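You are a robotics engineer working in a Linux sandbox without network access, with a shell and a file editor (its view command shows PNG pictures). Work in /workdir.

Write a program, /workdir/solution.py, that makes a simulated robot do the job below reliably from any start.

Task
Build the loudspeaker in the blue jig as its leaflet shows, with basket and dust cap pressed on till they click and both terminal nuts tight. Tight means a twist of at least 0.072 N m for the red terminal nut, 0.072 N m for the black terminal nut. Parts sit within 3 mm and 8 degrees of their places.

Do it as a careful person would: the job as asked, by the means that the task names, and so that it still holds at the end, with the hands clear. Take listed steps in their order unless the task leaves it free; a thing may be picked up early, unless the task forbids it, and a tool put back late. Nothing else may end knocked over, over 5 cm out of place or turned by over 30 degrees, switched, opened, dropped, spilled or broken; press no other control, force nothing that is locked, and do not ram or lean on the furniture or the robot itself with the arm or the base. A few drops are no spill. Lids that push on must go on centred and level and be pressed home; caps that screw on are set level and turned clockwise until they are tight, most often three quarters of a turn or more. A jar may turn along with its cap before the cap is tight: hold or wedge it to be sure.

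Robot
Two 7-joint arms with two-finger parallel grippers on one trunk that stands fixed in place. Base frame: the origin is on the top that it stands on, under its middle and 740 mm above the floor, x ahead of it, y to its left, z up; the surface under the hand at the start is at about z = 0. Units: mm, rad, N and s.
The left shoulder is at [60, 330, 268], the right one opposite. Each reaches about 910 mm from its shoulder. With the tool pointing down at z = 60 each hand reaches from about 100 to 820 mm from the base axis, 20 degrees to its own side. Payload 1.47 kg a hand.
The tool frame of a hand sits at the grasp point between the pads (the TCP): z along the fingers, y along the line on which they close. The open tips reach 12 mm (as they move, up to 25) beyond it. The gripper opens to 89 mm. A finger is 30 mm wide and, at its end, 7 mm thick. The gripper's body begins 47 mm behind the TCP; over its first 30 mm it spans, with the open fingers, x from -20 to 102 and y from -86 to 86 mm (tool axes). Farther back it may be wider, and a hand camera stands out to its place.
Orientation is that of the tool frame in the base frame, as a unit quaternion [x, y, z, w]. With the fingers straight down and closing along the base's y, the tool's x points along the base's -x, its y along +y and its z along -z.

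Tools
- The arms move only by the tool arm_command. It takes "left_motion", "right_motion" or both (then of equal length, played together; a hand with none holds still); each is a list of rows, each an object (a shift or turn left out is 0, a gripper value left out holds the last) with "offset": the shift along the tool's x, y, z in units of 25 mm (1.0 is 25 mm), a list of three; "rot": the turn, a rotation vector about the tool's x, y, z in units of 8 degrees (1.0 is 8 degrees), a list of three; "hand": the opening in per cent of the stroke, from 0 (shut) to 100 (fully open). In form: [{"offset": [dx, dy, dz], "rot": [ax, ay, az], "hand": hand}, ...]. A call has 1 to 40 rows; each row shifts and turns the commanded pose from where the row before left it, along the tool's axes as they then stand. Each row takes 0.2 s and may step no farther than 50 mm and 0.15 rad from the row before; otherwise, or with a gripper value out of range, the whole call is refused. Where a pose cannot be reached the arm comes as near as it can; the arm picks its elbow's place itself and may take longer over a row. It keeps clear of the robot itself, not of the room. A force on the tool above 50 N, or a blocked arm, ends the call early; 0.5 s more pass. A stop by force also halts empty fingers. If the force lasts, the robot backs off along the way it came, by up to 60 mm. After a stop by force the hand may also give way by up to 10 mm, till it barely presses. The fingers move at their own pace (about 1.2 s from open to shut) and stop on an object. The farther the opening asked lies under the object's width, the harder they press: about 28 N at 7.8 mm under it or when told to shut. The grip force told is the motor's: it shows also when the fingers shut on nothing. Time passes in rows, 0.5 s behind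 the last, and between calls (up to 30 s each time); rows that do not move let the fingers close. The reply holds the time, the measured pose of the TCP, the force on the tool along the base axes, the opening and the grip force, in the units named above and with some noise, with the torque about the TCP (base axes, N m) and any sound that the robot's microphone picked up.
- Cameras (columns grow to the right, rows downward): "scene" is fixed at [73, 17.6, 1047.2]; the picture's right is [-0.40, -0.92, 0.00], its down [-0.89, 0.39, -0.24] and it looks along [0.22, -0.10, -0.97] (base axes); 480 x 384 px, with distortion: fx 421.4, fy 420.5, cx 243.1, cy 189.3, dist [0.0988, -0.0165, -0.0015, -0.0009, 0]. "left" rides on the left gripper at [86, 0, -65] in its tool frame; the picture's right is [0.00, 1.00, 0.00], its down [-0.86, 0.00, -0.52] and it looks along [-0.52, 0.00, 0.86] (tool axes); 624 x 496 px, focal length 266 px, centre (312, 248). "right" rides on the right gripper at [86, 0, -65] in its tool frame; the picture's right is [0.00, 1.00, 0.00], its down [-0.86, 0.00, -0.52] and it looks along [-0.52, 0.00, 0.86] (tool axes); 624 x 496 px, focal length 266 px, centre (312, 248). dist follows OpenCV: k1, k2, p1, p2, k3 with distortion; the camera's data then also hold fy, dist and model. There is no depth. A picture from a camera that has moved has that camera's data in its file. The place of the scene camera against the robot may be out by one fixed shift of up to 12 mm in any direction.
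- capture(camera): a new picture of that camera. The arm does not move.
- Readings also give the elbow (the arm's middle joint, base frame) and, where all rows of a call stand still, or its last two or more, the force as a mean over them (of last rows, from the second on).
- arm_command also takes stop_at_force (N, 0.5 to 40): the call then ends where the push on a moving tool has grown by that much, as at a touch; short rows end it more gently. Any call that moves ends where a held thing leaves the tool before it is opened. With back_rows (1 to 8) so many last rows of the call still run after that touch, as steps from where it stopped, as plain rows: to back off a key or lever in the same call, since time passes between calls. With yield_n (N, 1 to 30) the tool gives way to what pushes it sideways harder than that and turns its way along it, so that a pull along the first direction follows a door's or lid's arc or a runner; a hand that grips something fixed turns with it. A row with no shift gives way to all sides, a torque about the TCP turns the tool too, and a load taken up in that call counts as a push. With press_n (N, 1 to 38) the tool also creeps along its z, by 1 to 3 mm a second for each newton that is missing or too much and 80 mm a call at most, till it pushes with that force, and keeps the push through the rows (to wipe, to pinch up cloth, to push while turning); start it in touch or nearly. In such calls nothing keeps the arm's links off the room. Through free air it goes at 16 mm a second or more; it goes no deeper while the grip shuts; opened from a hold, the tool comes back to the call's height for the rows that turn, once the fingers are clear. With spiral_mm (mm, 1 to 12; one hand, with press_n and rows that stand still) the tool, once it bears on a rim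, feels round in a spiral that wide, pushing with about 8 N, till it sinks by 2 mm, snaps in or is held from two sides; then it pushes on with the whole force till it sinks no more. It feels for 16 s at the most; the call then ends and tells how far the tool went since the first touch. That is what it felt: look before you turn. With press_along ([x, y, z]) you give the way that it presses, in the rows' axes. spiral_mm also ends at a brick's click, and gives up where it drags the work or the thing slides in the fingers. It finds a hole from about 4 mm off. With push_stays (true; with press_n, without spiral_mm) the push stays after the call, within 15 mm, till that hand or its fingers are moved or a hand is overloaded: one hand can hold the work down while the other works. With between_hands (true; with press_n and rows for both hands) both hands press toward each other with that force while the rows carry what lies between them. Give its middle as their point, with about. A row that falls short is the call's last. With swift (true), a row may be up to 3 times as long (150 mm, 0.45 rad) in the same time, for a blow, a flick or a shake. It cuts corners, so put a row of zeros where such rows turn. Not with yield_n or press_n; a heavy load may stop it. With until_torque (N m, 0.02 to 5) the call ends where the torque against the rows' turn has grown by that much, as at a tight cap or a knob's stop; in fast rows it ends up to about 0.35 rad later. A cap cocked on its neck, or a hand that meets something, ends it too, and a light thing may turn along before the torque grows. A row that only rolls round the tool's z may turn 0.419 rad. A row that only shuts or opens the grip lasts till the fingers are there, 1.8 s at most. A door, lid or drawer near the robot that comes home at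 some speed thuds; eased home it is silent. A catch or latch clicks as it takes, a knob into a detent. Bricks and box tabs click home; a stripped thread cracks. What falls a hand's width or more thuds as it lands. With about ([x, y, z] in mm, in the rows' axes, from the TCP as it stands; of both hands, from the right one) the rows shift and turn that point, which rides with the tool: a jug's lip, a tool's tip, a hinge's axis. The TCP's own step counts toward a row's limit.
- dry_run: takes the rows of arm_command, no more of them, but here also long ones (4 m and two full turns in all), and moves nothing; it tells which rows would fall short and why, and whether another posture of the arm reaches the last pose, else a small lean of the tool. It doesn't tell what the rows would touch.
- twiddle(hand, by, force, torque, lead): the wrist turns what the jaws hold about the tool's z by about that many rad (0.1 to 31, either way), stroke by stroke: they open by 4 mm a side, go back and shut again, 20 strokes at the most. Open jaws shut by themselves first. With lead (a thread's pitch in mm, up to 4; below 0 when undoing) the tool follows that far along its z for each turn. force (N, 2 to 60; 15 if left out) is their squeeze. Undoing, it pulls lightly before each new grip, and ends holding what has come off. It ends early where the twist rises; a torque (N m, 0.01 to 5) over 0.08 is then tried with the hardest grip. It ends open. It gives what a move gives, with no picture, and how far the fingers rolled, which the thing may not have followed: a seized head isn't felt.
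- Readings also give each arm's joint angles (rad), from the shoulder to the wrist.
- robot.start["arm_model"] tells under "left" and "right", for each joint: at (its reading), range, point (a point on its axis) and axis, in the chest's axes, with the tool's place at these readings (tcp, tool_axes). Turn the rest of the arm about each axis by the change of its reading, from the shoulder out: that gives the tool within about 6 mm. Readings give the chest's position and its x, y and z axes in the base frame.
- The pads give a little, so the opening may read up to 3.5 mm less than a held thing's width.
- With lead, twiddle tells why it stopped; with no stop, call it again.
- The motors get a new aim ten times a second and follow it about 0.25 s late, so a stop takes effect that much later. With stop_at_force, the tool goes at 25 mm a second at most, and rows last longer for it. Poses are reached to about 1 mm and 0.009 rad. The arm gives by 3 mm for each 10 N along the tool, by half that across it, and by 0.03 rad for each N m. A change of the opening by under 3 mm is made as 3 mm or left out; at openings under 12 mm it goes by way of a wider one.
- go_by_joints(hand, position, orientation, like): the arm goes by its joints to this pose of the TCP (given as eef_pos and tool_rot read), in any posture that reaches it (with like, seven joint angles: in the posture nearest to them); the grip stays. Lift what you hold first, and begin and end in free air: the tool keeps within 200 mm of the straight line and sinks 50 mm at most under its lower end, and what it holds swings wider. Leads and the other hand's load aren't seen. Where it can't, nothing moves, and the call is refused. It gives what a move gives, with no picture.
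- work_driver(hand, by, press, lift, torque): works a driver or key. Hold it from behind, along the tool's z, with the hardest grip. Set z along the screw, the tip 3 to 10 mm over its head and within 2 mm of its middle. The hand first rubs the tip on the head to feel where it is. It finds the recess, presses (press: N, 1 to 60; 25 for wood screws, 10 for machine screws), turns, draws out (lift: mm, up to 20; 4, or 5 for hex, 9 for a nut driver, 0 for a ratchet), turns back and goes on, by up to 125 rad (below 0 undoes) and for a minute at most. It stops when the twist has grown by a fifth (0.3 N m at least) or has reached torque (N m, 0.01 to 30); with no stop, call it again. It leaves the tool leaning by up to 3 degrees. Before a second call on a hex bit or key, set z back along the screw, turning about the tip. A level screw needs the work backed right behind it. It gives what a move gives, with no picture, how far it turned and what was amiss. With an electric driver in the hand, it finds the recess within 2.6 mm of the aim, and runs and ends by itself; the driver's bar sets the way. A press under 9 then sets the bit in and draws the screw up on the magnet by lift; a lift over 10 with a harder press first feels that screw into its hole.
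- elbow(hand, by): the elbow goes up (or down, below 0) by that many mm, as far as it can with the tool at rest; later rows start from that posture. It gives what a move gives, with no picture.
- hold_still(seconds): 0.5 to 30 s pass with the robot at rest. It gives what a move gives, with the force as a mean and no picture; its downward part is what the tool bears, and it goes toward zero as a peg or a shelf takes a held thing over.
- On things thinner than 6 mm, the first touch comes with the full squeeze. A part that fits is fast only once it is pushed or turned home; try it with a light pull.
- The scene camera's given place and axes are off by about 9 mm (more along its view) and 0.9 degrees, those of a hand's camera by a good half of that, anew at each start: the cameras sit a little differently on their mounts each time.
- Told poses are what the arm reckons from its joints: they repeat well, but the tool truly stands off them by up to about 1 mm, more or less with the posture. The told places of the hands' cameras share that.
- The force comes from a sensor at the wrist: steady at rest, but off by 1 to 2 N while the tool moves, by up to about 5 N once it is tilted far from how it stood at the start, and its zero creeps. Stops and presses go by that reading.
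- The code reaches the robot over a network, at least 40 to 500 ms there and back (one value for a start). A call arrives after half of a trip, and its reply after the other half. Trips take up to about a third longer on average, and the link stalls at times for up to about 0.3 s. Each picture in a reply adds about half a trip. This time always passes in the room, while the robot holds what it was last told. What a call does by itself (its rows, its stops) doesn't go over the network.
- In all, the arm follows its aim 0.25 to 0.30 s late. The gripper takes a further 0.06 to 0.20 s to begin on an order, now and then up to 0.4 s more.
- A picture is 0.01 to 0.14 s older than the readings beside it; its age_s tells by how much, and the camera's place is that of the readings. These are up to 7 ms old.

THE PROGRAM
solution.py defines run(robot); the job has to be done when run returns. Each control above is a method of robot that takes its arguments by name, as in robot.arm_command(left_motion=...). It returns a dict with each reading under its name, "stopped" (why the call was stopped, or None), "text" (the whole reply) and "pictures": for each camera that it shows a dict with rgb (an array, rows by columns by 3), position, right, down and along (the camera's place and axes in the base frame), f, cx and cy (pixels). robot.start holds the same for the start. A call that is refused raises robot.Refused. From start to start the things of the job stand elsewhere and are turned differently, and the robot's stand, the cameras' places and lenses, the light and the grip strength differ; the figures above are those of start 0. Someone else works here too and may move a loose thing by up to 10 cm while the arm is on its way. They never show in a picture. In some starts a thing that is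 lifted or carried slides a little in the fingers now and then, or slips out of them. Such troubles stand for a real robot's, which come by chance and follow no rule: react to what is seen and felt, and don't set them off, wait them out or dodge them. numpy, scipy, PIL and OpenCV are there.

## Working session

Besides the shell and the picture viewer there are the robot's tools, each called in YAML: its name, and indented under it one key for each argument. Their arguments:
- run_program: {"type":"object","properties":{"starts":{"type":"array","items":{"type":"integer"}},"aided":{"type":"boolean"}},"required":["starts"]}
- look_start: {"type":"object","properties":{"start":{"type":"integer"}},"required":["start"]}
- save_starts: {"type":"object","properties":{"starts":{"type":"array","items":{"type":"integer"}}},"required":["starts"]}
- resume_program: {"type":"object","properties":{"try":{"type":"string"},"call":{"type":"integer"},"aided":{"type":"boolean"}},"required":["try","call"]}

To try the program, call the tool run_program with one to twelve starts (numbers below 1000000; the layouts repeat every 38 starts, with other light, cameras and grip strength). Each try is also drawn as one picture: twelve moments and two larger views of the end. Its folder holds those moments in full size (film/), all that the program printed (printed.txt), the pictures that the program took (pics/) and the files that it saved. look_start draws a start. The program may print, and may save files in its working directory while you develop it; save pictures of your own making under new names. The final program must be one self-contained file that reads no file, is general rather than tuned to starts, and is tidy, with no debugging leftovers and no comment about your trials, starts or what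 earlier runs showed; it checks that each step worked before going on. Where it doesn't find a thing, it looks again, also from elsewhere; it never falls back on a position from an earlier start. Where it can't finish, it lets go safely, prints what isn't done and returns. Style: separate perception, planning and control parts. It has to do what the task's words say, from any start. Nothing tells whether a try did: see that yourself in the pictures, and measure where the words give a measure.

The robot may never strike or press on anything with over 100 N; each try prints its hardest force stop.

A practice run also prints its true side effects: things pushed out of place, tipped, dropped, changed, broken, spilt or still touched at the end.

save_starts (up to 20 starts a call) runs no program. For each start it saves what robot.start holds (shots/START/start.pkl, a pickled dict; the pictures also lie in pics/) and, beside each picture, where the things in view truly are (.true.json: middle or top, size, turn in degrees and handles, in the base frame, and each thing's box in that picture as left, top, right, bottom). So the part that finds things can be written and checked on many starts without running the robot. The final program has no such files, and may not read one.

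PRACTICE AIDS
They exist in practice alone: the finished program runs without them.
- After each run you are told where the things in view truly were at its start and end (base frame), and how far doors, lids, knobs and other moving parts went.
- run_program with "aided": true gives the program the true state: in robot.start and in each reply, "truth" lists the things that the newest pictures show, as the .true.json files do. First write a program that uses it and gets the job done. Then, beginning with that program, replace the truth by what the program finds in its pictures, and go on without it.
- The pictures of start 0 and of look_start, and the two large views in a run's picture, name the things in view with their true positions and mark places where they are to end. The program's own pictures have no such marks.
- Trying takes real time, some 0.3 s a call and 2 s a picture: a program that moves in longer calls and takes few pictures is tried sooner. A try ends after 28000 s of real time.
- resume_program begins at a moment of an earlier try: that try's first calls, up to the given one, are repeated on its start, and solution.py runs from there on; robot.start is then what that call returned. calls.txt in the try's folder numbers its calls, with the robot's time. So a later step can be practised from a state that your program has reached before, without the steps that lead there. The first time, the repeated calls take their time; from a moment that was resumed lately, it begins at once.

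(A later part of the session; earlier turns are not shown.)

```bash
cd /workdir && cat src/e_*.py src/f_*.py
```

```text
STOCK = [POLE_PLATE, COPPER_RING, MAGNET, TOP_PLATE, BASKET, *COLLARS.values(), *NUTS.values(), SPIDER, CONE,
         DUST_CAP, *[GASKET] * 4, CONE_STAND]
TALL = (CONE, BASKET, JIG)
GOOD_MATCH = 0.55


class Scene:
    """What is known of the room and of the things in it. The load is what the hand holds, in the tool frame."""

    TABLE_BACK, KIT_WIDTH = -50.0, 800.0

    def __init__(self):
        self.wall, self.jig, self.leaflet = -1500.0, None, None
        self.loose, self.built, self.load = [], [], None

    @property
    def front(self):
        """The x of the wall ahead, which the leaflet stands against."""
        return self.leaflet.place[0] + 205 if self.leaflet else 630.0

    def area(self, middle=None, reach=0.0):
        """Two corners of the table that the kit lies on, or of the part of it round a place."""
        corners = np.array([[self.TABLE_BACK, self.wall], [self.front, self.wall + self.KIT_WIDTH]])
        if middle is None:
            return corners
        return np.clip([middle[:2] - reach, middle[:2] + reach], corners[0], corners[1] + [0, 100])

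    def furniture(self, wary=True):
        """What the arm must keep off. Until the leaflet is found, being wary adds all places where it might stand."""
        blocks = [Box('wall', (-1000, -2000, -100), (2000, self.wall, 2000)),
                  Box('wall', (self.front, -2000, -100), (2000, 2000, 2000)), *LEFT_ARM_PARKED, *MAST]
        if self.leaflet:
            pose, half = self.leaflet.pose, 212
        elif wary:
            pose, half = shift(self.jig.place[0] + 130 if self.jig else 400), 1500
        else:
            return blocks
        return [*blocks, Box('paper', (-3, -half, -200), (328, half, 5), pose @ turn(y=-54))]

    def in_sight(self, sight, points):
        """Whether neither the fingers, nor the room, nor the robot's base hide some points."""
        seen = sight.shows(points, 2)
        for block in self.furniture(wary=False) + [RIGHT_COLUMN, RIGHT_FOOT]:
            seen[seen] = ~block.hides(sight.eye, points[seen], 0)
        return seen

    def things(self):
        return [thing for thing in [self.jig, *self.built, *self.loose] if thing]

    def around(self, thing):
        """The other things that may hide some of a thing."""
        return [other for other in self.things() if other is not thing
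                and apart(other.pose, thing.pose) < other.shape.radius + thing.shape.radius + 2 * other.shape.height]

    def overhanging(self, thing, floor):
        """The loose things that reach over a thing, above some height."""
        plan = cKDTree(thing.skin()[:, :2])
        return [other for other in self.loose if other is not thing and other.shape is not CONE_STAND
                and (plan.query(other.skin()[other.skin()[:, 2] > floor, :2])[0] < 4).any()]

    def missing(self):
        return list(Counter(STOCK) - Counter(thing.shape for thing in [*self.built, *self.loose, self.load] if thing))

    def forget_moved(self, views, kept=None):
        """Forgets the loose things that some new views no longer show in their places, and gives them."""
        moved = []
        for thing in [thing for thing in self.loose if thing is not kept]:
            others = self.around(thing)
            near = [view for view in best_views(thing, views, self, others, 2) if length(view.eye - thing.middle) < 360]
            if near and paint_match(thing, near, others) < 0.5 and examine(thing, near, self, others)[1] < 0.3:
                print('  forget', thing.shape, thing.place.round())  # DEV
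                NOTE('forget', thing, near, others)  # DEV
                self.loose.remove(thing)
                moved.append(thing)
        return moved

    def discover(self, views, area):
        """Looks in some views for the things that are missing; first for those that may hide others."""
        for tall in (True, False):
            shapes = [shape for shape in self.missing() if (shape in TALL) == tall]
            if not shapes:
                continue
            chart = Chart(views, self, *area, [thing for thing in self.things() if thing.shape in (CONE, BASKET)])
            matches = []
            for shape in shapes:
                for thing in cone_candidates(chart, self) if shape is CONE else chart.candidates(shape, 5 + 5 * (shape is GASKET)):
                    hiders = [other for other in self.around(thing) if other.shape in TALL]
                    matches.append(examine(thing, views, self, hiders, 4, *leeway(thing)))
            self.admit(matches)

    def discover_stray(self, shape, views, area, guesses=()):
        """Looks in some views for a part that has fallen: at some likely poses, and then anywhere in an area."""
        for candidates in ([Thing(shape, pose) for pose in guesses], stray_candidates(shape, views, self, area)):
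            if shape in self.missing():
                self.admit([examine(thing, views, self, self.around(thing), 3, 3, 12) for thing in candidates])

    def admit(self, matches):
        """Takes in the missing things that match the pictures best."""
        for thing, match in sorted(matches, key=lambda pair: -pair[1]):
            if match > GOOD_MATCH and thing.shape in self.missing() and not any(map(thing.overlaps, self.built + self.loose)):
                self.loose.append(simplest(thing))
                print('  found', thing.shape, thing.place.round(), round(tilt_of(thing.pose)), round(match, 2))  # DEV


def simplest(thing):
    """The same thing, with its top up if its faces are alike, and with its y level if it is round."""
    if thing.shape in REVERSIBLE and thing.pose[2, 2] < 0:
        thing = thing.turned_over()
    return Thing(thing.shape, thing.pose @ turn(z=thing.shape.round * heading(thing.pose[2])))


def leeway(thing):
    """By how much the height and the tilt of a loose thing may differ from what is expected."""
    lies_flat = thing.shape is not CONE and tilt_of(thing.pose) < 0.1 and thing.place[2] < 3
    return (0.5, 0.0) if lies_flat else (4.0, 6.0)


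# ======================================================================================
# Planning: postures and routes that keep clear
# ======================================================================================

SAFE_HEIGHT = 88.0
JOINT_COSTS = np.array([1, 2, 1, 1, 1, 1, 0.25])


class Chain:
    """The kinematics of one arm. A posture is a row of seven joint angles."""

    # Balls that cover the right arm, with all joints at zero: link, x, y, z from the shoulder, radius.
    BALLS = np.array([(0, 0, 0, 0, 55), (1, 0, 75, 0, 58), (1, 0, 80, 55, 52), (1, 0, 65, 115, 52),
                      (1, 0, 5, 160, 55), (2, 10, 0, 230, 52), (2, 52, 15, 293, 60), (3, 52, -68, 293, 62),
                      (3, 25, -85, 345, 48), (3, -5, -75, 400, 50), (3, -25, -10, 440, 55), (4, -25, 0, 510, 48),
                      (4, -25, -50, 570, 48), (4, -25, -50, 635, 52), (5, -25, 0, 635, 52),
                      (5, -101, 0, 640, 54), (5, -101, 0, 700, 44)], float)

    def __init__(self, start, side):
        model, chest = start['arm_model'][side], np.array(start['chest position'])
        self.axes, self.points = unit(np.array(model['axis'])), model['point'] + chest
        self.read_at = np.array(model['at'])
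        self.low, self.high = np.array(model['range']).T + [[0.03], [-0.03]]
        self.twists = np.zeros((7, 4, 4))
        self.twists[:, :3, :3] = np.cross(np.eye(3), self.axes[:, None])
        self.twists[:, :3, 3] = np.cross(self.points, self.axes)
        self.tool = shift(*model['tcp'] + chest)
        self.tool[:3, :3] = Rotation.from_matrix(np.transpose(model['tool_axes'])).as_matrix()
        self.shoulder = self.points[0]
        self.ball_links, self.ball_radii = self.BALLS[:, 0].astype(int), self.BALLS[:, 4]
        at_zero = self.links(np.zeros((1, 7)))[0]
        self.ball_centres = np.array([carry(inverse(at_zero[link]), self.shoulder + ball[1:4])
                                      for link, ball in zip(self.ball_links, self.BALLS)])

    def links(self, postures):
        """For each posture, how each link has moved from where the arm's model was read."""
        angles = (postures - self.read_at)[..., None, None]
        links = np.eye(4) + np.sin(angles) * self.twists + (1 - np.cos(angles)) * (self.twists @ self.twists)
        for joint in range(1, 7):
            links[:, joint] = links[:, joint - 1] @ links[:, joint]
        return links

    def tools(self, postures):
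        return self.links(postures)[:, 6] @ self.tool

    def balls(self, postures):
        links = self.links(postures)[:, self.ball_links]
        return np.einsum('nbij,bj->nbi', links[..., :3, :3], self.ball_centres) + links[..., :3, 3]

    def cramped(self, postures):
        """For each posture, whether a joint is near the end of its range."""
        return np.minimum(postures - self.low, self.high - postures).min(1) < 0.13

    def postures(self, poses, swivel=0.0):
        """The posture for each pose of the tool, with the elbow leaning left by an angle; and which are reached."""
        x, y = (poses[:, :2, 3] - 250 * poses[:, :2, 2] - self.shoulder[:2]).T
        postures = np.tile([0.0, 0.0, 0.0, 2.0, 0.0, 1.0, 0.0], (len(poses), 1))
        postures[:, 0] = np.arctan2(y, x) * self.axes[0, 2]
        rolled = np.swapaxes(self.tools(postures), 1, 2)[:, :3, :3] @ poses[:, :3, :3]
        postures[:, 6] = np.arctan2(rolled[:, 1, 0], rolled[:, 0, 0]) * self.axes[0, 2]
        for lean in np.radians([0] * 8 + [swivel] * 18):
            links = self.links(postures)
            tools, turns = links[:, 6] @ self.tool, links[..., :3, :3]
            axes, points = (np.einsum('njab,jb->nja', turns, vectors) for vectors in (self.axes, self.points))
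            errors = np.c_[(poses - tools)[:, :3, 3] / 300,
                           Rotation.from_matrix(poses[:, :3, :3] @ np.swapaxes(tools[:, :3, :3], 1, 2)).as_rotvec(),
                           -np.sin(lean) - axes[:, 3, 2]]
            levers = tools[:, None, :3, 3] - points - links[..., :3, 3]
            leaning = np.cross(axes, axes[:, 3:4])[..., 2:] * (np.arange(7) < 3)[:, None]
            slopes = np.concatenate([np.cross(axes, levers) / 300, axes, leaning], -1)
            steps = np.linalg.solve(slopes @ np.swapaxes(slopes, 1, 2) + 1e-3 * np.eye(7), slopes @ errors[..., None])
            postures += steps[..., 0] / np.maximum(np.abs(steps).max(1) / 0.3, 1)
        postures = np.radians(wrap(np.degrees(postures)))
        return postures, (np.abs(errors) < 3e-3).all(1) & ((postures > self.low) & (postures < self.high)).all(1)


class Hand:
    """The room that the hand takes up at some opening, with what it holds (a thing in the tool frame)."""

    def __init__(self, opening, load=None):
        self.opening, self.boxes = opening, hand_boxes(opening)
        self.bulk = np.vstack([box.skin(100.0) for box in self.boxes[4:]])
        self.skin = np.vstack([box.skin(16.0) for box in self.boxes])
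        if load:
            self.boxes.append(Box('', *load.shape.bounds, load.pose))
            self.skin = np.vstack([self.skin, load.skin()[::9]])

    def lowest(self, pose):
        return carry(pose, self.skin)[:, 2].min()


class Planner:
    """Tells how clear of the scene the arm is, and finds its routes."""

    SWIVELS = (0, 15, 30, 45, 60, -20)
    LINK_MARGIN = 10.0
    TRAVEL_MARGIN = 18.0
    LONGEST_SWING = 0.9

    def __init__(self, chain, scene):
        self.chain, self.scene = chain, scene

    def link_clearance(self, postures):
        """For each posture, by how much the arm's links keep their distance from the room and from each other."""
        balls, radii, links = self.chain.balls(postures), self.chain.ball_radii, self.chain.ball_links
        outer = [(block.distance(balls) - radii).min(1) - self.LINK_MARGIN for block in self.scene.furniture()]
        wrist, upper = links >= 4, links <= 1
        inner = length(balls[:, wrist, None] - balls[:, None, upper]) - 0.9 * np.add.outer(radii[wrist], radii[upper])
        touching = (inner < 0).any((1, 2)) | (RIGHT_COLUMN.distance(balls[:, wrist]) < radii[wrist]).any(1)
        return np.where(touching, -1.0, np.min(outer, 0))

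    def postures(self, paths):
        """For each short path of tool poses: its postures, with the elbow as upright as is safe; and if there are any."""
        paths = np.asarray(paths)
        chosen, gaps = np.zeros(paths.shape[:2] + (7,)), np.zeros(len(paths))
        for swivel in self.SWIVELS:
            open_ = np.flatnonzero(gaps < 20)
            if len(open_):
                postures, reached = self.chain.postures(paths[open_].reshape(-1, 4, 4), swivel)
                gap = (self.link_clearance(postures) * reached).reshape(len(open_), -1).min(1)
                better = gap > gaps[open_]
                chosen[open_[better]], gaps[open_[better]] = postures.reshape(len(open_), -1, 7)[better], gap[better]
        return chosen, gaps > 0

    def room_clearance(self, postures, hand):
        """For each posture, the hand's distance to the room and to the robot itself."""
        tools, upper = self.chain.tools(postures), self.chain.ball_links == 1
        skin, bulk = (points @ np.swapaxes(tools[:, :3, :3], 1, 2) + tools[:, None, :3, 3]
                      for points in (hand.skin, hand.bulk))
        gaps = [bulk[..., 2], RIGHT_FOOT.distance(skin), RIGHT_COLUMN.distance(skin) - SELF_MARGIN,
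                (length(bulk[:, :, None] - self.chain.balls(postures)[:, None, upper]) - 50).min(2),
                *(block.distance(skin) for block in self.scene.furniture())]
        return np.min([gap.min(1) for gap in gaps], 0)

    def thing_clearance(self, tools, hand, ignored=()):
        """The least distance of the hand, in any of some poses, to the things on the table."""
        least = 100.0
        for thing in self.scene.things():
            for tool in tools if thing not in ignored else ():
                back, size = inverse(tool), np.hypot(thing.shape.radius, thing.shape.height / 2)
                middle = carry(back, thing.middle)
                if length(middle) < size + 200:
                    boxes = [box for box in hand.boxes if box.distance(middle) - size < min(least, 25)]
                    skin = carry(back @ thing.pose, thing.shape.skin) if boxes else None
                    least = min([least] + [box.distance(skin).min() for box in boxes])
        return least

    def clearance(self, postures, hand, ignored=()):
        return min(self.room_clearance(postures, hand).min(),
                   self.thing_clearance(self.chain.tools(postures), hand, ignored))

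    def route(self, start, goal, hand):
        """The postures to pass on a clear way from one posture to another, or None."""
        stops = [start, goal]
        for end in self.chain.tools(np.array(stops)):
            inward = (self.chain.shoulder + [290, 70, 0] - end[:3, 3]) * [1, 1, 0]
            postures, found = self.postures([[shift(*share * inward + rise * UP) @ end]
                                             for share in (0, 0.3, 1) for rise in (35, 90, 170)])
            stops += list(postures[found, 0])
        stops = np.array(stops)
        margins = np.full(len(stops), self.TRAVEL_MARGIN)
        margins[:2] = np.minimum(margins[:2], [self.clearance(stops[[end]], hand) - 1.5 for end in (0, 1)])
        slack = min(self.link_clearance(stops[:1])[0] - 3, -2)
        places = self.chain.tools(stops)[:, :3, 3]
        costs = length(places[:, None] - places) + 60 * length(stops[:, None] - stops) + 80
        passed = set()
        while True:
            before, path = dijkstra(costs, indices=0, return_predecessors=True)[1], [1]
            if before[1] < 0:
                return None
            while path[0] != 0:
                path.insert(0, before[path[0]])
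            legs = list(zip(path, path[1:]))
            for a, b in [leg for leg in legs if leg not in passed]:
                swept = np.linspace(stops[a], stops[b], int(costs[a, b] / 14))
                if self.link_clearance(swept).min() < slack or self.clearance(swept, hand) < margins[[a, b]].min():
                    costs[a, b] = 0
                    break
                passed.add((a, b))
            else:
                return [posture for a, b in legs for posture in self.swings(stops[a], stops[b])]

    def swings(self, start, end):
        return np.linspace(start, end, int(np.abs(end - start)[:6].max() / self.LONGEST_SWING) + 2)[1:]


def survey_poses(planner, camera, area, views, count, start):
    """Poses from which the camera adds most to what some views show of an area, in a handy order."""
    scene, (low, high) = planner.scene, area
    spots = grid(spaced(low[0], high[0], 25), spaced(low[1], high[1], 25), [5])
    places = grid(spaced(max(low[0] - 90, 40), high[0] + 60, 90), spaced(low[1] - 60, high[1] - 40, 90), [190, 300])
    poses = np.array([tool_pose(place, yaw) for place in places for yaw in range(15, 360, 60)])
    postures, found = planner.postures(poses[:, None])
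    found[found] = planner.room_clearance(postures[found, 0], Hand(FULL_OPENING)) > 25
    poses, postures = poses[found], postures[found, 0]

    def rays_from(sight):
        """The lines of sight to the spots, and how well each spot is seen."""
        nearness = np.clip(2.6 - length(spots - sight.eye) / 240, 0, 1)
        return unit(spots - sight.eye), scene.in_sight(sight, spots) * nearness

    rays, quality = map(np.array, zip(*[rays_from(Sight(pose, camera, FULL_OPENING)) for pose in poses]))
    wanted, sights, chosen = np.ones(len(spots)), list(views), []
    for _ in range(count):
        for known_rays, known in map(rays_from, sights):
            wanted *= 1 - 0.7 * known
            quality *= 1 - known * np.clip(0.95 - length(rays - known_rays) / 0.5, 0, 1)
        chosen.append((quality @ wanted).argmax())
        sights = [Sight(poses[chosen[-1]], camera, FULL_OPENING)]
    while chosen:
        nearest = chosen.pop(length((postures[chosen] - start) * JOINT_COSTS).argmin())
        start = postures[nearest]
        yield poses[nearest]


def aimed_at(camera, point, yaw, pitch, distance):
    """The pose of the tool at which the camera has a point before it, at some distance."""
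    pose = tool_pose((0, 0, 0), yaw, pitch)
    return shift(*point - carry(pose @ camera.mount, distance * unit(np.array([0, -0.1, 1])))) @ pose


def low_viewpoints(planner, camera, thing, hand):
    """Poses all round a thing from which the camera sees under what stands on it."""
    poses = np.array([aimed_at(camera, thing.place, yaw, 25, 280) for yaw in range(0, 360, 45)])
    postures, found = planner.postures(poses[:, None])
    return [pose for pose, posture in zip(poses[found], postures[found]) if planner.clearance(posture, hand) > 15]


def viewpoints(planner, camera, thing, hand, eyes, start):
    """Yields poses for a close look at a thing, from another side than some eyes have."""
    sides = grid(range(0, 360, 30), (0, -20, 20), (175, 215, 290))
    poses = np.array([aimed_at(camera, thing.middle, *side) for side in sides])
    postures, found = planner.postures(poses[:, None])
    lines = (poses @ camera.mount)[:, :3, 3] - thing.middle
    costs = length(lines) / 60 + length((postures[:, 0] - start) * JOINT_COSTS) + 4 * length(poses[:, :2, 2])
    costs += 3 * planner.chain.cramped(postures[:, 0])
    for eye in eyes:
        costs += 12 * np.maximum(0.7 - length(unit(lines) - unit(eye - thing.middle)), 0)
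    points, others = thing.skin()[::len(thing.shape.skin) // 16], planner.scene.around(thing)
    for index in [index for index in np.argsort(costs) if found[index]]:
        sight = Sight(poses[index], camera, hand.opening)
        if (hand.lowest(poses[index]) > SAFE_HEIGHT - 10 and planner.scene.in_sight(sight, points).mean() > 0.7
                and (thing not in planner.scene.loose or unhidden(sight, points, others).mean() > 0.6)
                and planner.clearance(postures[index], hand) > 12):
            yield poses[index]
```

```bash
cd /workdir && cat src/g_*.py src/h_*.py
```

```text
# ======================================================================================
# Planning: the steps of the leaflet, grasps and places
# ======================================================================================

ALL_ROUND = [turn(z=yaw) for yaw in range(0, 360, 15)]
EITHER_WAY = [turn(z=90), turn(z=-90)]
PITCHES = (-62, 42)
ROOM_MARGIN = 4.0


@dataclass
class Grip:
    """How a part is held: across its width, along the y of one of some spots.

    The fingertips stand at a height on it; if they have to, as high as `highest` or as low as `lowest`.
    """
    width: float
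    height: float
    highest: float
    lowest: float = 1.0
    spots: list = field(default_factory=lambda: ALL_ROUND)
    offset: float = 0.0

    def holds(self, thing, lean, offsets):
        """Yields tool poses that lean against a thing's faces, and how far within the pads' edges it then lies."""
        ground = thing.skin()[:, 2].min() + 1
        for spot in self.spots:
            quarter = min((0, 90, 180, -90), key=lambda pitch: (thing.pose @ spot @ tool_pose(UP, 0, pitch))[2, 2])
            quarter = quarter if tilt_of(thing.pose) > 55 else 0
            level = min(self.highest, thing.shape.height / 2) if quarter else self.highest
            for pitch, offset in itertools.product({lean, -lean}, offsets):
                pad = spot @ tool_pose(level * UP, 0, quarter + pitch) @ shift(offset if pitch < 0 else -offset)
                corners = carry(pad, grid((-15, 15), (-self.width / 2 - 10, self.width / 2 + 10), [0]))
                down = -(thing.pose @ pad)[2, 2]
                depths = [(carry(thing.pose, corners)[:, 2].min() - ground) / max(down, 0.1), 7]
                if not quarter:
                    depths.append((corners[:, 2].min() - (self.lowest if lean else self.height)) / -pad[2, 2])
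                if min(depths) > -0.01 and down > 0.5:
                    yield thing.pose @ pad @ shift(z=min(depths) - tip_reach(self.width)), min(*depths, 15 - abs(offset))


GASKET_ENDS = [shift(-GASKET_RADIUS) @ turn(z=32 * side) @ shift(GASKET_RADIUS - 0.2, 8.2 * side) for side in (1, -1)]
GASKET_SPOTS = [spot @ way for spot in (shift(-1.1), *GASKET_ENDS) for way in EITHER_WAY]
RIM_SPOTS = [turn(z=side) @ shift(54.8) @ way for side in (90, -90, 0) for way in EITHER_WAY]

# A part is fitted with its first grip. Any other only serves to get it out of a tight place.
GRIPS = {
    POLE_PLATE: [Grip(18, 10, 16, 9.5)],
    COPPER_RING: [Grip(26, 1, 3.4)],
    MAGNET: [Grip(58, 2.5, 8.5)],
    TOP_PLATE: [Grip(54, 2.8, 4.6)],
    BASKET: [Grip(18.5, 30, 35, 30, RIM_SPOTS)],
    **{shape: [Grip(15, 1.5, 5.7, offset=5)] for shape in COLLARS.values()},
    **{shape: [Grip(20.5, 6.5, 9.4)] for shape in NUTS.values()},
    SPIDER: [Grip(28, 3, 5.5, 3)],
    CONE: [Grip(22, 37, 40, 36)],
    DUST_CAP: [Grip(30, 2, 4)],
    GASKET: [Grip(10.5, 3.7, 6.4, spots=GASKET_SPOTS), Grip(77.8, 2, 6.4, spots=[shift(-9.5), flat(-9.5, 0, 0, 180)])],
}

# For the parts that click: the opening at which the fingertips bear on them, and the height at which they do.
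PRESS_SPOTS = {BASKET: (33.0, 12.0), DUST_CAP: (0.0, 14.0)}


@dataclass(eq=False)
class Step:
    """A part goes to a seat in the frame of its base.

    Above the seat by `mouth`, it meets what guides it; above it by `proud`, it is let go or has to be driven home.
    """
    shape: Shape
    base: Shape
    seat: np.ndarray
    mouth: float
    proud: float = 0.0


STEPS = [
    Step(POLE_PLATE, JIG, shift(z=6), 3),
    Step(COPPER_RING, POLE_PLATE, shift(z=8), 14),
    Step(MAGNET, POLE_PLATE, shift(z=5), 9),
    Step(TOP_PLATE, MAGNET, shift(z=10), 3),
    Step(BASKET, TOP_PLATE, shift(z=7.2), 13, 1.4),
    *(Step(COLLARS[paint], BASKET, shift(*STUDS[paint], 38.7), 19, 9) for paint in ('black', 'red')),
    *(Step(NUTS[paint], BASKET, shift(*STUDS[paint], 46.7), 11, 4.4) for paint in ('red', 'black')),
    Step(SPIDER, BASKET, shift(z=12.2), 3),
    Step(CONE, SPIDER, shift(z=-17.2), 24),
    Step(DUST_CAP, CONE, shift(z=37.3), 6, 1.0),
    *(Step(GASKET, BASKET, turn(z=side) @ shift(GASKET_RADIUS, 0, 40.2), 5) for side in (180, 90, 0, 270)),
]


def seat_of(scene, step):
    base = next(thing for thing in scene.things() if thing.shape is step.base)
    yaw = heading(base.place - carry(scene.jig.pose, (-77, 0, 0))) if base.shape.round else yaw_of(base.pose)
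    return flat(*base.place, yaw) @ step.seat


def open_seats(scene, shape):
    """The poses in which a part would rest if it fell into its place now."""
    steps = itertools.takewhile(lambda step: step.shape is shape, STEPS[len(scene.built):])
    return [shift(z=0 if shape in COLLARS.values() else step.proud) @ seat_of(scene, step) for step in steps]


def sits(thing, seat):
    """Whether a thing is on a seat, and no higher than that."""
    twist = 0 if thing.shape.round else abs(wrap(yaw_of(thing.pose) - yaw_of(seat)))
    return (apart(shift(*thing.middle), seat) < 2.5 and twist < 4 and tilt_of(thing.pose) < 7
            and thing.place[2] - seat[2, 3] < 1.5 and thing.skin()[:, 2].max() - thing.shape.height - seat[2, 3] < 2.4)


@dataclass
class Approach:
    """A path that leads straight in, from a pose in free air to the pose where the fingers do their work."""
    path: tuple
    posture: np.ndarray
    opening: float
    merit: float
    width: float = 0.0
    square: bool = False

    @property
    def hover(self):
        return self.path[0]

    @property
    def pose(self):
        return self.path[1]


def hover_over(pose, hand, along, least):
    """The pose from which the hand comes straight in along some line, clear of whatever lies on the table."""
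    return shift(*along * max(least, (SAFE_HEIGHT - hand.lowest(pose)) / max(along[2], 0.8))) @ pose


def along_path(path):
    """Poses of the tool on its way in, and beyond it if the path goes on."""
    hover, pose, *beyond = path
    return [shift(*share * (hover - pose)[:3, 3]) @ pose for share in (0, 0.12, 0.3, 0.5, 0.75)] + beyond


def approaches(planner, paths, openings, start, ignored=(), least=2.0, merits=itertools.repeat(0.0)):
    """Those of some paths that are clear at one of some openings, the best first."""
    found, hands = [], [Hand(opening) for opening in openings]
    for path, postures, reached, merit in zip(paths, *planner.postures(paths), merits) if paths else ():
        for hand in hands if reached else ():
            room = planner.room_clearance(postures, hand).min() - ROOM_MARGIN
            gap = min(room, planner.thing_clearance(along_path(path), hand, ignored) - least) if room > 0 else room
            if gap > 0:
                merit += (4 * np.log(min(gap, 18) + 1) + hand.opening / 2 - 4 * planner.chain.cramped(postures).any()
                          - length((postures[0] - start) * JOINT_COSTS))
                found.append(Approach(path, postures[0], hand.opening, merit))
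                break
    return sorted(found, key=lambda approach: -approach.merit)


def pitch_for(hold):
    """The pitch of the hand at which a part that sits so in the fingers is upright."""
    return heading(-hold[[2, 0], 2])


def grasps(planner, thing, start, ignored=()):
    """Yields the ways to take a thing: first square to it, then with the hand leaning more and more.

    A thing that lies upside down is taken with a strong lean, so that the hand can turn it over.
    """
    grips, tilt = GRIPS[thing.shape], tilt_of(thing.pose)
    tiers = [(0, [grips[0].offset]), (0, (9, -9)), *((lean, (12, 8, 2, -5)) for lean in (8, 16, 25, 34, 42, 50))]
    least = 2.0 if thing.skin()[:, 2].min() < 4 else 0.0
    for (lean, offsets), grip in itertools.product(tiers[:-4:-1] if tilt > 130 else tiers, grips):
        hand, paths, merits = Hand(grip.width), [], []
        for pose, within in grip.holds(thing, lean, offsets):
            hold = inverse(pose) @ thing.pose
            paths.append((hover_over(pose, hand, -pose[:3, 2], 40), pose))
            merits.append(2 * min(within, 4) - max(hold[0, 3], -2 * hold[0, 3]) / 8
                          - abs(pitch_for(hold) - np.clip(pitch_for(hold), *PITCHES)) / 3)
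        openings = min(grip.width + 13, FULL_OPENING), grip.width + 7
        for grasp in approaches(planner, paths, openings, start, [thing, *ignored], least, merits):
            grasp.width, grasp.square = grip.width, grip is grips[0] and not lean and tilt <= 55
            grasp.lean = lean  # DEV
            yield grasp


def blockers(planner, ways, movable):
    """The fewest of some movable things that have to go before one of some ways is clear."""
    def in_the_way(way):
        tools, hand, things = along_path(way.path), Hand(way.opening), planner.scene.things()
        return [other for other in movable if planner.thing_clearance(tools, hand, set(things) - {other}) < 2.5]

    return min(map(in_the_way, itertools.islice(ways, 12)), key=len, default=[])


def pulls(scene, thing):
    """Shifts that take a thing out of a tight place, the best first."""
    skin = thing.skin()[::9]
    taken = cKDTree(np.vstack([other.skin() for other in scene.things() if other is not thing]))

    def freedom(pull):
        swept = skin + np.linspace(pull / 5, pull, 9)[:, None]
        gaps = [block.distance(skin + pull + height * UP).min() for block in scene.furniture() for height in (0, 70)]
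        gaps += [RIGHT_COLUMN.distance(skin + pull).mean() - 80, length(thing.place + pull - scene.jig.place) - 40]
        barred = min(block.distance(swept).min() for block in [*scene.furniture(), RIGHT_FOOT]) < -2
        return min(*gaps, 70) - length(pull) / 8 - 35 * (taken.query(swept)[0].min() < 4) - 200 * barred

    shifts = [reach * toward(side) for reach, side in grid((50, 85, 125), range(0, 360, 30))]
    return sorted(shifts, key=freedom, reverse=True)[:12]


def hooks(thing, pull):
    """Yields poses that put an edge of the shut fingers just behind a thing, each with how well it will lead it."""
    skin, fingers, ahead = thing.skin()[::3], finger_boxes(0)[:4], unit(pull)
    level = max(skin[:, 2].max() - 4.5, skin[:, 2].min() + 1.5)
    skews, sides = ((0, 20, -20, 180), [0]) if thing.shape.round else (range(-90, 91, 30), (0, 25, -25))
    backs = np.arange(0, thing.shape.radius + 20)[:, None] * ahead
    for lean, skew, spin, side in grid((20, 34, 47), skews, range(0, 360, 90), sides):
        pose = turn(z=heading(pull) + skew) @ turn(y=lean) @ tool_pose((0, 0, 0), spin)
        tips = carry(pose, grid((-15, 15), (-7, 7), [tip_reach(0)]))
        edge = tips[np.argsort(tips[:, 2])[:2]].mean(0)
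        pose = shift(*np.r_[skin.mean(0)[:2], level] + side * np.cross(UP, ahead) - edge) @ pose
        gaps = np.min([box.distance(carry(inverse(pose), skin + backs[:, None])) for box in fingers], (0, 2))
        if gaps.min() < 0 < gaps[-1] - 2:
            yield shift(*-backs[np.flatnonzero(gaps < 2)[-1] + 1]) @ pose, -abs(skew) / 20 - abs(side) / 8


def drags(planner, thing, start, ignored=()):
    """Yields the ways to draw a thing out of a tight place with the fingertips."""
    hand = Hand(0)
    for pull in pulls(planner.scene, thing):
        paths, merits = [], []
        for pose, merit in hooks(thing, pull):
            hover = hover_over(pose, hand, -pose[:3, 2], 40)
            paths.append((hover, *(shift(*pull * part / 4) @ pose for part in range(5)), shift(*pull) @ hover))
            merits.append(merit)
        yield from approaches(planner, paths, [0], start, [thing, *ignored], 1.0, merits)


def placings(planner, load, seats, start, least=0.3):
    """The ways to bring a held part to one of some seats."""
    hand, poses = Hand(load.width, load), [seat @ inverse(load.pose) for seat in seats]
    paths = [(hover_over(pose, hand, UP, 35), pose) for pose in poses]
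    return approaches(planner, paths, (load.width + 7, load.width + 4), start, least=least)


def settings_down(planner, load, spots, start):
    """Yields the ways to set a held part down on one of some spots, as nearly upright as the hand can turn it."""
    needed, stances = pitch_for(load.pose), [np.eye(4)]
    for pitch in np.sign(needed) * np.arange(min(abs(needed) - 5, 62), 25, -10):
        tool = tool_pose((0, 0, 0), 0, pitch)
        tool[:3, 3] = np.r_[-carry(tool, load.middle)[:2], 0.5 - Hand(load.width, load).lowest(tool)]
        stances.append(tool @ load.pose)
    for stance, spot in itertools.product(stances[int(abs(needed) > 62):], spots):
        yield from placings(planner, load, [shift(*spot) @ spin @ stance for spin in ALL_ROUND], start, 4)


def reaches_down(planner, tips, yaws, opening, start, ignored=(), least=2.0):
    """The ways to bring the empty hand's fingertips straight down to a point, at one of some yaws."""
    hand, poses = Hand(opening), [tool_pose(tips + tip_reach(opening) * UP, yaw) for yaw in yaws]
    paths = [(hover_over(pose, hand, UP, 20), pose) for pose in poses]
    return approaches(planner, paths, [opening], start, ignored, least)


def free_spots(scene, shape, near, shunned=()):
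    """Places on the table where a part may lie within easy reach and away from some others, the best first."""
    low, high = scene.area()
    spots = grid(np.arange(low[0] + 80, high[0], 12), np.arange(low[1] + 90, high[1] - 40 - shape.radius, 12), [3])
    reach = length(spots[:, :2] - RIGHT_COLUMN.at)
    spots = spots[(reach > 265) & (reach < 620)]
    taken = cKDTree(np.vstack([thing.skin()[::5, :2] for thing in scene.things()]))
    gaps = [taken.query(spots[:, :2])[0], length(spots - scene.jig.place) - 85]
    gaps += [block.distance(spots) - 25 for block in scene.furniture()]
    shunned = [*shunned, *(thing.middle for thing in scene.loose if thing.shape in TALL)]
    gaps += [length((spots - place)[:, :2]) - 90 for place in shunned]
    gaps = np.min(gaps, 0) - shape.radius
    merits = np.minimum(gaps, 40 if shape in TALL else 25) - length(spots - near) / 40
    chosen = []
    for spot in spots[np.argsort(-merits)][gaps[np.argsort(-merits)] > 3]:
        if all(length(spot - other) > 40 for other in chosen):
            chosen.append(spot)
            yield spot * [1, 1, 0]


# ======================================================================================
# Control: the arm
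# ======================================================================================

TOUCH = 5.0


class Trouble(Exception):
    """A step did not go as planned."""


class Arm:
    """One arm and its camera. Its poses are given as the camera's pictures reckon them."""

    def __init__(self, robot, side, scene):
        self.robot, self.side, self.reply = robot, side, robot.start
        self.planner = Planner(Chain(robot.start, side), scene)
        self.camera = Camera(robot.start['pictures'][side])
        self.bias, self.heard = np.zeros(3), ''
        self.aim = self.pose

    def reading(self, name):
        return np.array(self.reply[f'{self.side}_{name}'], float)

    @property
    def pose(self):
        pose = shift(*self.reading('eef_pos') + self.bias)
        pose[:3, :3] = Rotation.from_quat(self.reading('tool_rot')).as_matrix()
        return pose

    @property
    def posture(self):
        return self.reading('joint angles')

    @property
    def opening(self):
        return float(self.reading('width'))

    @property
    def hand(self):
        return Hand(self.opening, self.planner.scene.load)

    def view_in(self, reply):
        return View(reply['pictures'][self.side], self.camera, self.opening)

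    def look(self):
        """Takes a picture once the arm has come to rest."""
        self.play([{}], self.aim)
        view = self.view_in(self.robot.capture(camera=self.side))
        change = (view.tool - self.pose)[:3, 3]
        self.bias, self.aim = self.bias + change, shift(*change) @ self.aim
        return view

    def order(self, control, aim, **arguments):
        """Calls a control that leads to an aim (None if it is not known). Gives the reason if it was stopped."""
        try:
            self.reply = control(**arguments)
        except self.robot.Refused as refusal:
            raise Trouble(f'a move was refused: {refusal}') from None
        self.heard += str(self.reply.get('heard', ''))
        self.aim = self.pose if aim is None or self.reply['stopped'] else aim
        return self.reply['stopped']

    def play(self, rows, aim=None, **options):
        return self.order(self.robot.arm_command, aim, **{f'{self.side}_motion': rows}, **options)

    def line(self, pose, stride=30.0, opening=None, **options):
        """Goes straight to a pose. Gives the reason if it was stopped."""
        start, step = self.aim, step_between(self.aim, pose)
        count = min(int(max(length(step[:3]) / stride, length(step[3:]) / 7)) + 1, 40)
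        axes = [nudged(start, step * row / count)[:3, :3] for row in range(count)]
        rows = [{'offset': (step[:3] @ turned / count / 25).tolist(), 'rot': (step[3:] @ turned / count / 8).tolist()}
                for turned in axes]
        if opening:
            rows[0]['hand'] = 100 * opening / FULL_OPENING
        stopped = self.play(rows, pose, **options)
        if stopped and "on the row's line" in stopped:
            way = unit(step[:3])
            self.aim = shift(*way * (way @ (self.pose - pose)[:3, 3])) @ pose
        return stopped

    def glide(self, pose, stride=30.0, **options):
        """Goes straight to a pose, where nothing should be in the way."""
        for _ in range(2):
            stopped = self.line(pose, stride, **options)
            if stopped and (self.planner.scene.load or 'left the tool' not in stopped):
                raise Trouble(stopped.split(';')[0])
            if length((self.pose - pose)[:3, 3]) < 3:
                return
            self.aim = self.pose
        raise Trouble('the hand fell short')

    def rise(self, least=0.0):
        """Lifts the hand, with what it holds, clear of whatever lies on the table."""
        self.glide(hover_over(self.aim, self.hand, UP, least), 15)

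    def set_opening(self, opening):
        return self.play([{'hand': float(np.clip(100 * opening / FULL_OPENING, 0, 100))}], self.aim)

    def swing(self, pose, posture):
        stopped = self.order(self.robot.go_by_joints, pose, hand=self.side, position=(pose[:3, 3] - self.bias).tolist(),
                             orientation=Rotation.from_matrix(pose[:3, :3]).as_quat().tolist(), like=posture.tolist())
        if stopped:
            raise Trouble(stopped)

    def travel(self, pose, posture=None):
        """Goes to a pose in free air, around whatever is in the way."""
        if posture is None:
            postures, found = self.planner.postures([[pose]])
            if not found[0]:
                raise Trouble('a pose is out of reach')
            posture = postures[0, 0]
        route = self.planner.route(self.posture, posture, self.hand)
        if not route:
            raise Trouble('there is no clear way for the arm')
        for stop, posture in zip([*self.planner.chain.tools(np.array(route))[:-1], pose], route):
            self.swing(stop, posture)
```

```bash
cd /workdir && cat src/i_*.py src/j_*.py
```

```text
# ======================================================================================
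# Control: looking
# ======================================================================================


class Observer:
    """Takes the right hand's camera about, to keep the scene up to date.

    `views` are the pictures since anything was last moved, and `lost` is a thing that is no longer where it was.
    """

    def __init__(self, robot):
        self.robot, self.scene = robot, Scene()
        self.arm = Arm(robot, 'right', self.scene)
        self.planner, self.camera = self.arm.planner, self.arm.camera
        self.views, self.lost = [], None

    def look(self):
        self.views.append(self.arm.look())
        return self.views[-1]

    def look_from(self, poses, count=None):
        """Takes a picture from each pose that the arm gets to, or from the first few."""
        views = []
        for pose in poses:
            try:
                self.arm.travel(pose)
            except Trouble:
                continue
            views.append(self.look())
            if len(views) == count:
                break
        return views

    def survey(self, area, count):
        self.arm.set_opening(FULL_OPENING)
        return self.look_from(survey_poses(self.planner, self.camera, area, self.views, count, self.arm.posture))

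    def look_at(self, thing, eyes=()):
        poses = viewpoints(self.planner, self.camera, thing, self.arm.hand, eyes, self.arm.posture)
        return self.look_from(itertools.islice(poses, 6), 1)

    def park_left_arm(self):
        left, parked = Arm(self.robot, 'left', self.scene), tool_pose((470, 480, 400), 20)
        left.swing(parked, left.planner.chain.postures(parked[None])[0][0])

    def explore(self):
        """Finds the wall, the jig, the leaflet and the parts."""
        scene = self.scene
        self.views.append(self.arm.view_in(self.robot.start))
        scene.wall = find_wall(Chart(self.views, scene, (0, -1100), (400, -400), [])) + 15
        self.find_jig()
        scene.leaflet = find_leaflet(scene.jig, self.views)
        self.survey(scene.area(), 9)
        scene.wall -= 60
        scene.wall = find_wall(Chart(self.views, scene, (0, scene.wall), (400, -400), [])) + 2
        scene.leaflet = find_leaflet(scene.jig, self.views)
        scene.discover(self.views, scene.area())
        upright = [thing for thing in scene.things() if thing.shape not in (CONE, CONE_STAND, GASKET)]
        calibrate(self.camera, upright, self.views, (3, 2, 1.5))

    def find_jig(self):
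        """Finds the jig, and looks at it from all round to learn where the camera sits on the hand."""
        scene = self.scene
        area = np.array([[100, scene.wall + 150], [560, scene.wall + 600]])
        for _ in range(5):
            self.survey(area, 2)
            scene.jig = jig = find_jig(self.views, scene, area)
            if jig:
                outward = heading(jig.place[:2] - RIGHT_COLUMN.at)
                sides = (-130, 115), (-60, 140), (10, 115), (80, 140), (150, 115)
                views = self.look_from(tool_pose(carry(jig.pose, (-24, 0, height)), outward + yaw)
                                       for yaw, height in sides)
                scene.jig = calibrate_on_jig(self.camera, jig, views, self.views)
            if scene.jig:
                return
        raise Trouble('the jig was not found')

    def lose(self, thing):
        """Notes that a thing has gone from its place."""
        if thing in self.scene.loose:
            self.scene.loose.remove(thing)
        self.views, self.lost = [], thing

    def take_stock(self, area, stray=None):
        """Brings the scene up to date in an area. A stray shape is sought in any pose."""
        self.scene.forget_moved(self.views)
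        self.scene.discover(self.views, area)
        if stray in self.scene.missing() and self.views:
            middle = np.r_[area.mean(0), 0]
            views = sorted(self.views, key=lambda view: length(view.eye - middle))[:int(np.ptp(area[:, 0]) / 38)]
            self.scene.discover_stray(stray, views, area, open_seats(self.scene, stray))

    def find_lost(self):
        """Looks round the place where a thing was lost."""
        scene, thing, self.lost = self.scene, self.lost, None
        area = scene.area(thing.middle, 150)
        self.survey(area, 2)
        self.take_stock(area)
        if thing.shape in scene.missing():
            self.survey(area, 2)
            for _ in range(3):
                self.look_at(Thing(MAGNET, shift(*thing.middle[:2], 40)), [view.eye for view in self.views[4:]])
            self.take_stock(area, thing.shape)

    def locate(self, thing, views):
        """Measures a loose thing in some close views, and checks that all round it is as it was."""
        scene, others = self.scene, self.scene.around(thing)
        fitted, match = examine(thing, views, scene, others, 4, *leeway(thing))
        if match < 0.9 and thing.shape in (DUST_CAP, *NUTS.values()):
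            flipped, flipped_match = examine(fitted.turned_over(), views, scene, others, 4, *leeway(thing))
            print('  flipped?', round(match, 2), round(flipped_match, 2))  # DEV
            fitted, match = (flipped, flipped_match) if flipped_match > match + 0.06 else (fitted, match)
        print('  locate', thing.shape, step_between(thing.pose, fitted.pose).round(1), fitted.place.round(1), round(match, 2))  # DEV
        NOTE('locate', fitted, views, others)  # DEV
        if match > GOOD_MATCH:
            thing.pose = fitted.pose
        elif best_views(thing, views, scene, others, 1):
            self.lose(thing)
            raise Trouble(f'the {thing.shape} is not where it was')
        for other in scene.forget_moved(views[-1:], thing):
            self.lose(other)
            raise Trouble(f'the {other.shape} is not where it was')


# ======================================================================================
# Control: handling loose parts
# ======================================================================================


class Handler(Observer):
    """Picks parts up and sets them down.

    `overreach` is how much farther the fingertips reach than modelled, and `failed` are the grasps that went wrong.
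    """

    def __init__(self, robot):
        super().__init__(robot)
        self.overreach, self.failed = 0.0, []

    def feel_table(self):
        """Touches the table, to learn how far the fingertips reach as the camera reckons it."""
        arm, spots = self.arm, free_spots(self.scene, MAGNET, self.scene.jig.place)
        way = first((way for spot in spots for way in reaches_down(self.planner, spot, range(0, 360, 30), 20, arm.posture)),
                    'touch the table')
        arm.set_opening(20)
        arm.travel(way.hover, way.posture)
        arm.glide(shift(z=7) @ way.pose, stop_at_force=TOUCH)
        if not arm.line(shift(z=-7) @ way.pose, 1.0, stop_at_force=4):
            raise Trouble('the table was not felt')
        self.overreach = arm.pose[2, 3] - way.pose[2, 3]
        arm.glide(way.hover)

    def search(self, shape):
        """Gives a loose part, after looking again from elsewhere while one like it is missing."""
        scene = self.scene
        for look_again in (self.look_all_over, self.look_under_cone, self.look_round_jig, self.look_all_over):
            if shape in scene.missing():
                look_again(shape)
        known = [thing for thing in scene.loose if thing.shape is shape]
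        if not known:
            raise Trouble(f'the {shape} was not found')
        return max(known, key=lambda thing: thing.place[2] > 20)

    def look_all_over(self, shape):
        area = self.scene.area(self.scene.jig.place, 1000)
        self.survey(area, 8)
        self.take_stock(area, shape)

    def look_under_cone(self, shape):
        for cone in [thing for thing in self.scene.loose if thing.shape is CONE]:
            area = self.scene.area(cone.middle, 120)
            self.clear_away([cone], [Thing(CONE, cone.pose)])
            self.survey(area, 3)
            self.take_stock(area, shape)

    def look_round_jig(self, shape):
        jig = self.scene.jig
        self.look_from(low_viewpoints(self.planner, self.camera, jig, self.arm.hand))
        self.take_stock(self.scene.area(jig.place, 160), shape)

    def clear_away(self, things, waiting):
        """Moves some things away from others, which wait for their turn."""
        for thing in things:
            print(f'Moving the {thing.shape} out of the way.')
            self.take(thing, waiting=waiting)
            self.set_aside([other.middle for other in waiting])

    def untried(self, ways):
        """Yields the ways that are unlike those that have failed."""
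        return (way for way in ways if all(length(step_between(way.pose, pose)) > 22 for pose in self.failed))

    def free(self, thing, waiting):
        """Makes a thing fit to be taken, by moving its neighbours or by drawing it into the open. Gives the thing."""
        planner, scene, start = self.planner, self.scene, self.arm.posture
        for _ in range(5):
            movable = [other for other in scene.loose if other.shape in GRIPS and other not in (thing, *waiting)]
            in_the_way = [other for other in scene.overhanging(thing, thing.skin()[:, 2].max()) if other in movable]
            if not in_the_way and any(self.untried(grasps(planner, thing, start))):
                return thing
            in_the_way = in_the_way or blockers(planner, self.untried(grasps(planner, thing, start, movable)), movable)
            way = None if in_the_way else next(self.untried(drags(planner, thing, start)), None)
            if way:
                thing = self.drag(thing, way)
                continue
            in_the_way = in_the_way or blockers(planner, drags(planner, thing, start, movable), movable)
            if not in_the_way:
                break
            self.clear_away(in_the_way, [*waiting, thing])
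        self.failed = []
        raise Trouble(f'there is no way to take the {thing.shape}')

    def approach(self, thing, way):
        """Goes to the start of a way to a thing and measures the thing. Gives the pose that the way now leads to."""
        arm, hold = self.arm, inverse(way.pose) @ thing.pose
        arm.set_opening(way.opening)
        views = self.look_at(thing, [carry(way.hover, self.camera.mount[:3, 3])])
        self.failed.append(way.pose)
        arm.travel(way.hover, way.posture)
        self.failed.pop()
        self.locate(thing, views + [self.look()])
        return thing.pose @ inverse(hold) @ shift(z=-self.overreach)

    def drag(self, thing, way):
        """Draws a thing over the table with the fingertips. Gives it as it is found afterwards."""
        arm, pull = self.arm, shift(*(way.path[-1] - way.hover)[:3, 3])
        print(f'Drawing the {thing.shape} into the open.')
        before = thing.middle
        self.approach(thing, way)
        pose = shift(*(thing.middle - before)[:2]) @ way.pose @ shift(z=-self.overreach)
        self.failed.append(way.pose)
        self.lose(thing)
        arm.glide(pose, stop_at_force=TOUCH)
        print('  drag', pull[:2, 3].round(), step_between(pose, arm.pose).round(1), arm.reading('contact_force'))  # DEV
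        arm.line(pull @ pose, 10, stop_at_force=TOUCH)
        print('  drag', step_between(pose, arm.pose).round(1), arm.reading('contact_force'), arm.reply['stopped'])  # DEV
        arm.glide(shift(*(way.hover - way.pose)[:3, 3]) @ arm.aim, 15)
        self.find_lost()
        self.search(thing.shape)
        alike = [other for other in self.scene.loose if other.shape is thing.shape]
        return min(alike, key=lambda other: apart(other.pose, pull @ thing.pose))

    def choose_grasp(self, thing, suits):
        """The best grasp of a thing, if possible one that suits; and whether it does."""
        options = self.untried(grasps(self.planner, thing, self.arm.posture))
        best = first(options, f'take the {thing.shape}')
        for grasp in itertools.takewhile(lambda grasp: suits and grasp.square, itertools.chain([best], options)):
            if suits(Load(thing.shape, inverse(grasp.pose) @ thing.pose, grasp.width)):
                return grasp, True
        return best, False

    def take(self, thing, suits=None, waiting=()):
        """Picks up a loose thing, if it can in a way that suits. Tells whether it does."""
        arm, scene = self.arm, self.scene
        for _ in range(3):
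            thing = self.free(thing, waiting)
            grasp, suited = self.choose_grasp(thing, suits)
            pose = self.approach(thing, grasp)
            if length(step_between(grasp.pose, pose)[3:]) < 4:
                break
        else:
            raise Trouble(f'it is not clear how the {thing.shape} lies')
        self.failed.append(pose)
        self.lose(thing)
        arm.glide(pose, stop_at_force=TOUCH)
        views = best_views(thing, [arm.look()], scene, scene.things(), 1)
        print('  down', thing.shape, 'lean', grasp.lean, grasp.width, suited, step_between(pose, arm.pose).round(1), round(refine(thing, views, scene.things(), 2, 0.1)[1], 2))  # DEV
        NOTE('down', thing, views, scene.things())  # DEV
        if views and refine(thing, views, scene.things(), 2, 0.1)[1] < 0.3 > paint_match(thing, views, scene.things()):
            raise Trouble(f'the {thing.shape} is not between the fingers')
        arm.set_opening(0)
        scene.load = Load(thing.shape, inverse(arm.pose) @ thing.pose, grasp.width)
        scene.load.pose[1, 3] = carry(inverse(pose), thing.place)[1]
        self.feel_load()
        self.failed.pop()
        arm.glide(hover_over(shift(*(grasp.hover - grasp.pose)[:3, 3]) @ pose, arm.hand, UP, 0), 15)
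        self.feel_load()
        return suited

    def holds(self):
        return self.scene.load and abs(self.arm.opening + 1 - self.scene.load.width) < 4.5

    def feel_load(self):
        if not self.holds():
            raise Trouble(f'the fingers do not hold the {self.scene.load.shape}')

    def check_load(self):
        """Measures how the held part sits in the fingers."""
        load, view = self.scene.load, self.arm.look()
        self.feel_load()
        held = Thing(load.shape, view.tool @ load.pose)
        level, support = refine(held, [view], (), 0, 0.1, 0, (2, 1.5, 1.5))
        fits = [refine(held, [view], (), span, 3, 4, reaches)
                for span, reaches in ((6, (8, 5, 3, 2, 1.5, 1.5)), (12, (4, 3, 2, 1.5)))]
        free, free_support = max(fits, key=lambda fit: fit[1])
        print('  load', self.arm.opening, step_between(load.pose, inverse(view.tool) @ level.pose).round(1), round(support, 2), step_between(load.pose, inverse(view.tool) @ free.pose).round(1), round(free_support, 2))  # DEV
        NOTE('load', held, [view])  # DEV
        if free_support > GOOD_MATCH and (free_support > support + 0.3 or apart(level.pose, held.pose) > 1.2):
            print(f'The {load.shape} has slid in the fingers.')
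            load.pose = inverse(view.tool) @ free.pose

    def release(self, way):
        """Lets go of the load and lifts the hand."""
        self.arm.set_opening(way.opening)
        self.views, self.lost, self.scene.load = [], None, None
        self.arm.rise(way.hover[2, 3] - self.arm.aim[2, 3])

    def bring(self, find_ways):
        """Takes the load to the start of a way in, allowing for any slide in the fingers. Gives that way."""
        load = self.scene.load
        for _ in range(4):
            hold, way = load.pose, first(find_ways(), f'put the {load.shape} down')
            self.arm.travel(way.hover, way.posture)
            self.check_load()
            if load.pose is hold:
                return way
        raise Trouble(f'the {load.shape} keeps sliding')

    def set_aside(self, shunned=()):
        """Sets the held part down where it is easy to take, away from some places."""
        arm, scene, load = self.arm, self.scene, self.scene.load
        spots = list(itertools.islice(free_spots(scene, load.shape, arm.pose[:3, 3], shunned), 10))
        way = self.bring(lambda: settings_down(self.planner, load, spots, arm.posture))
        thing = Thing(load.shape, way.pose @ load.pose)
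        if not arm.line(shift(z=5) @ way.pose, stop_at_force=TOUCH):
            arm.line(shift(z=-1.5) @ way.pose, 1.0, stop_at_force=3)
        print('  aside', way.pose[:3, 3].round(), round(tilt_of(thing.pose)), step_between(way.pose, arm.pose).round(1))  # DEV
        self.feel_load()
        self.release(way)
        scene.loose.insert(0, thing)
        if tilt_of(thing.pose) > 1:
            self.lose(thing)
            self.find_lost()


def first(ways, purpose):
    for way in ways:
        return way
    raise Trouble(f'there is no way to {purpose}')
```

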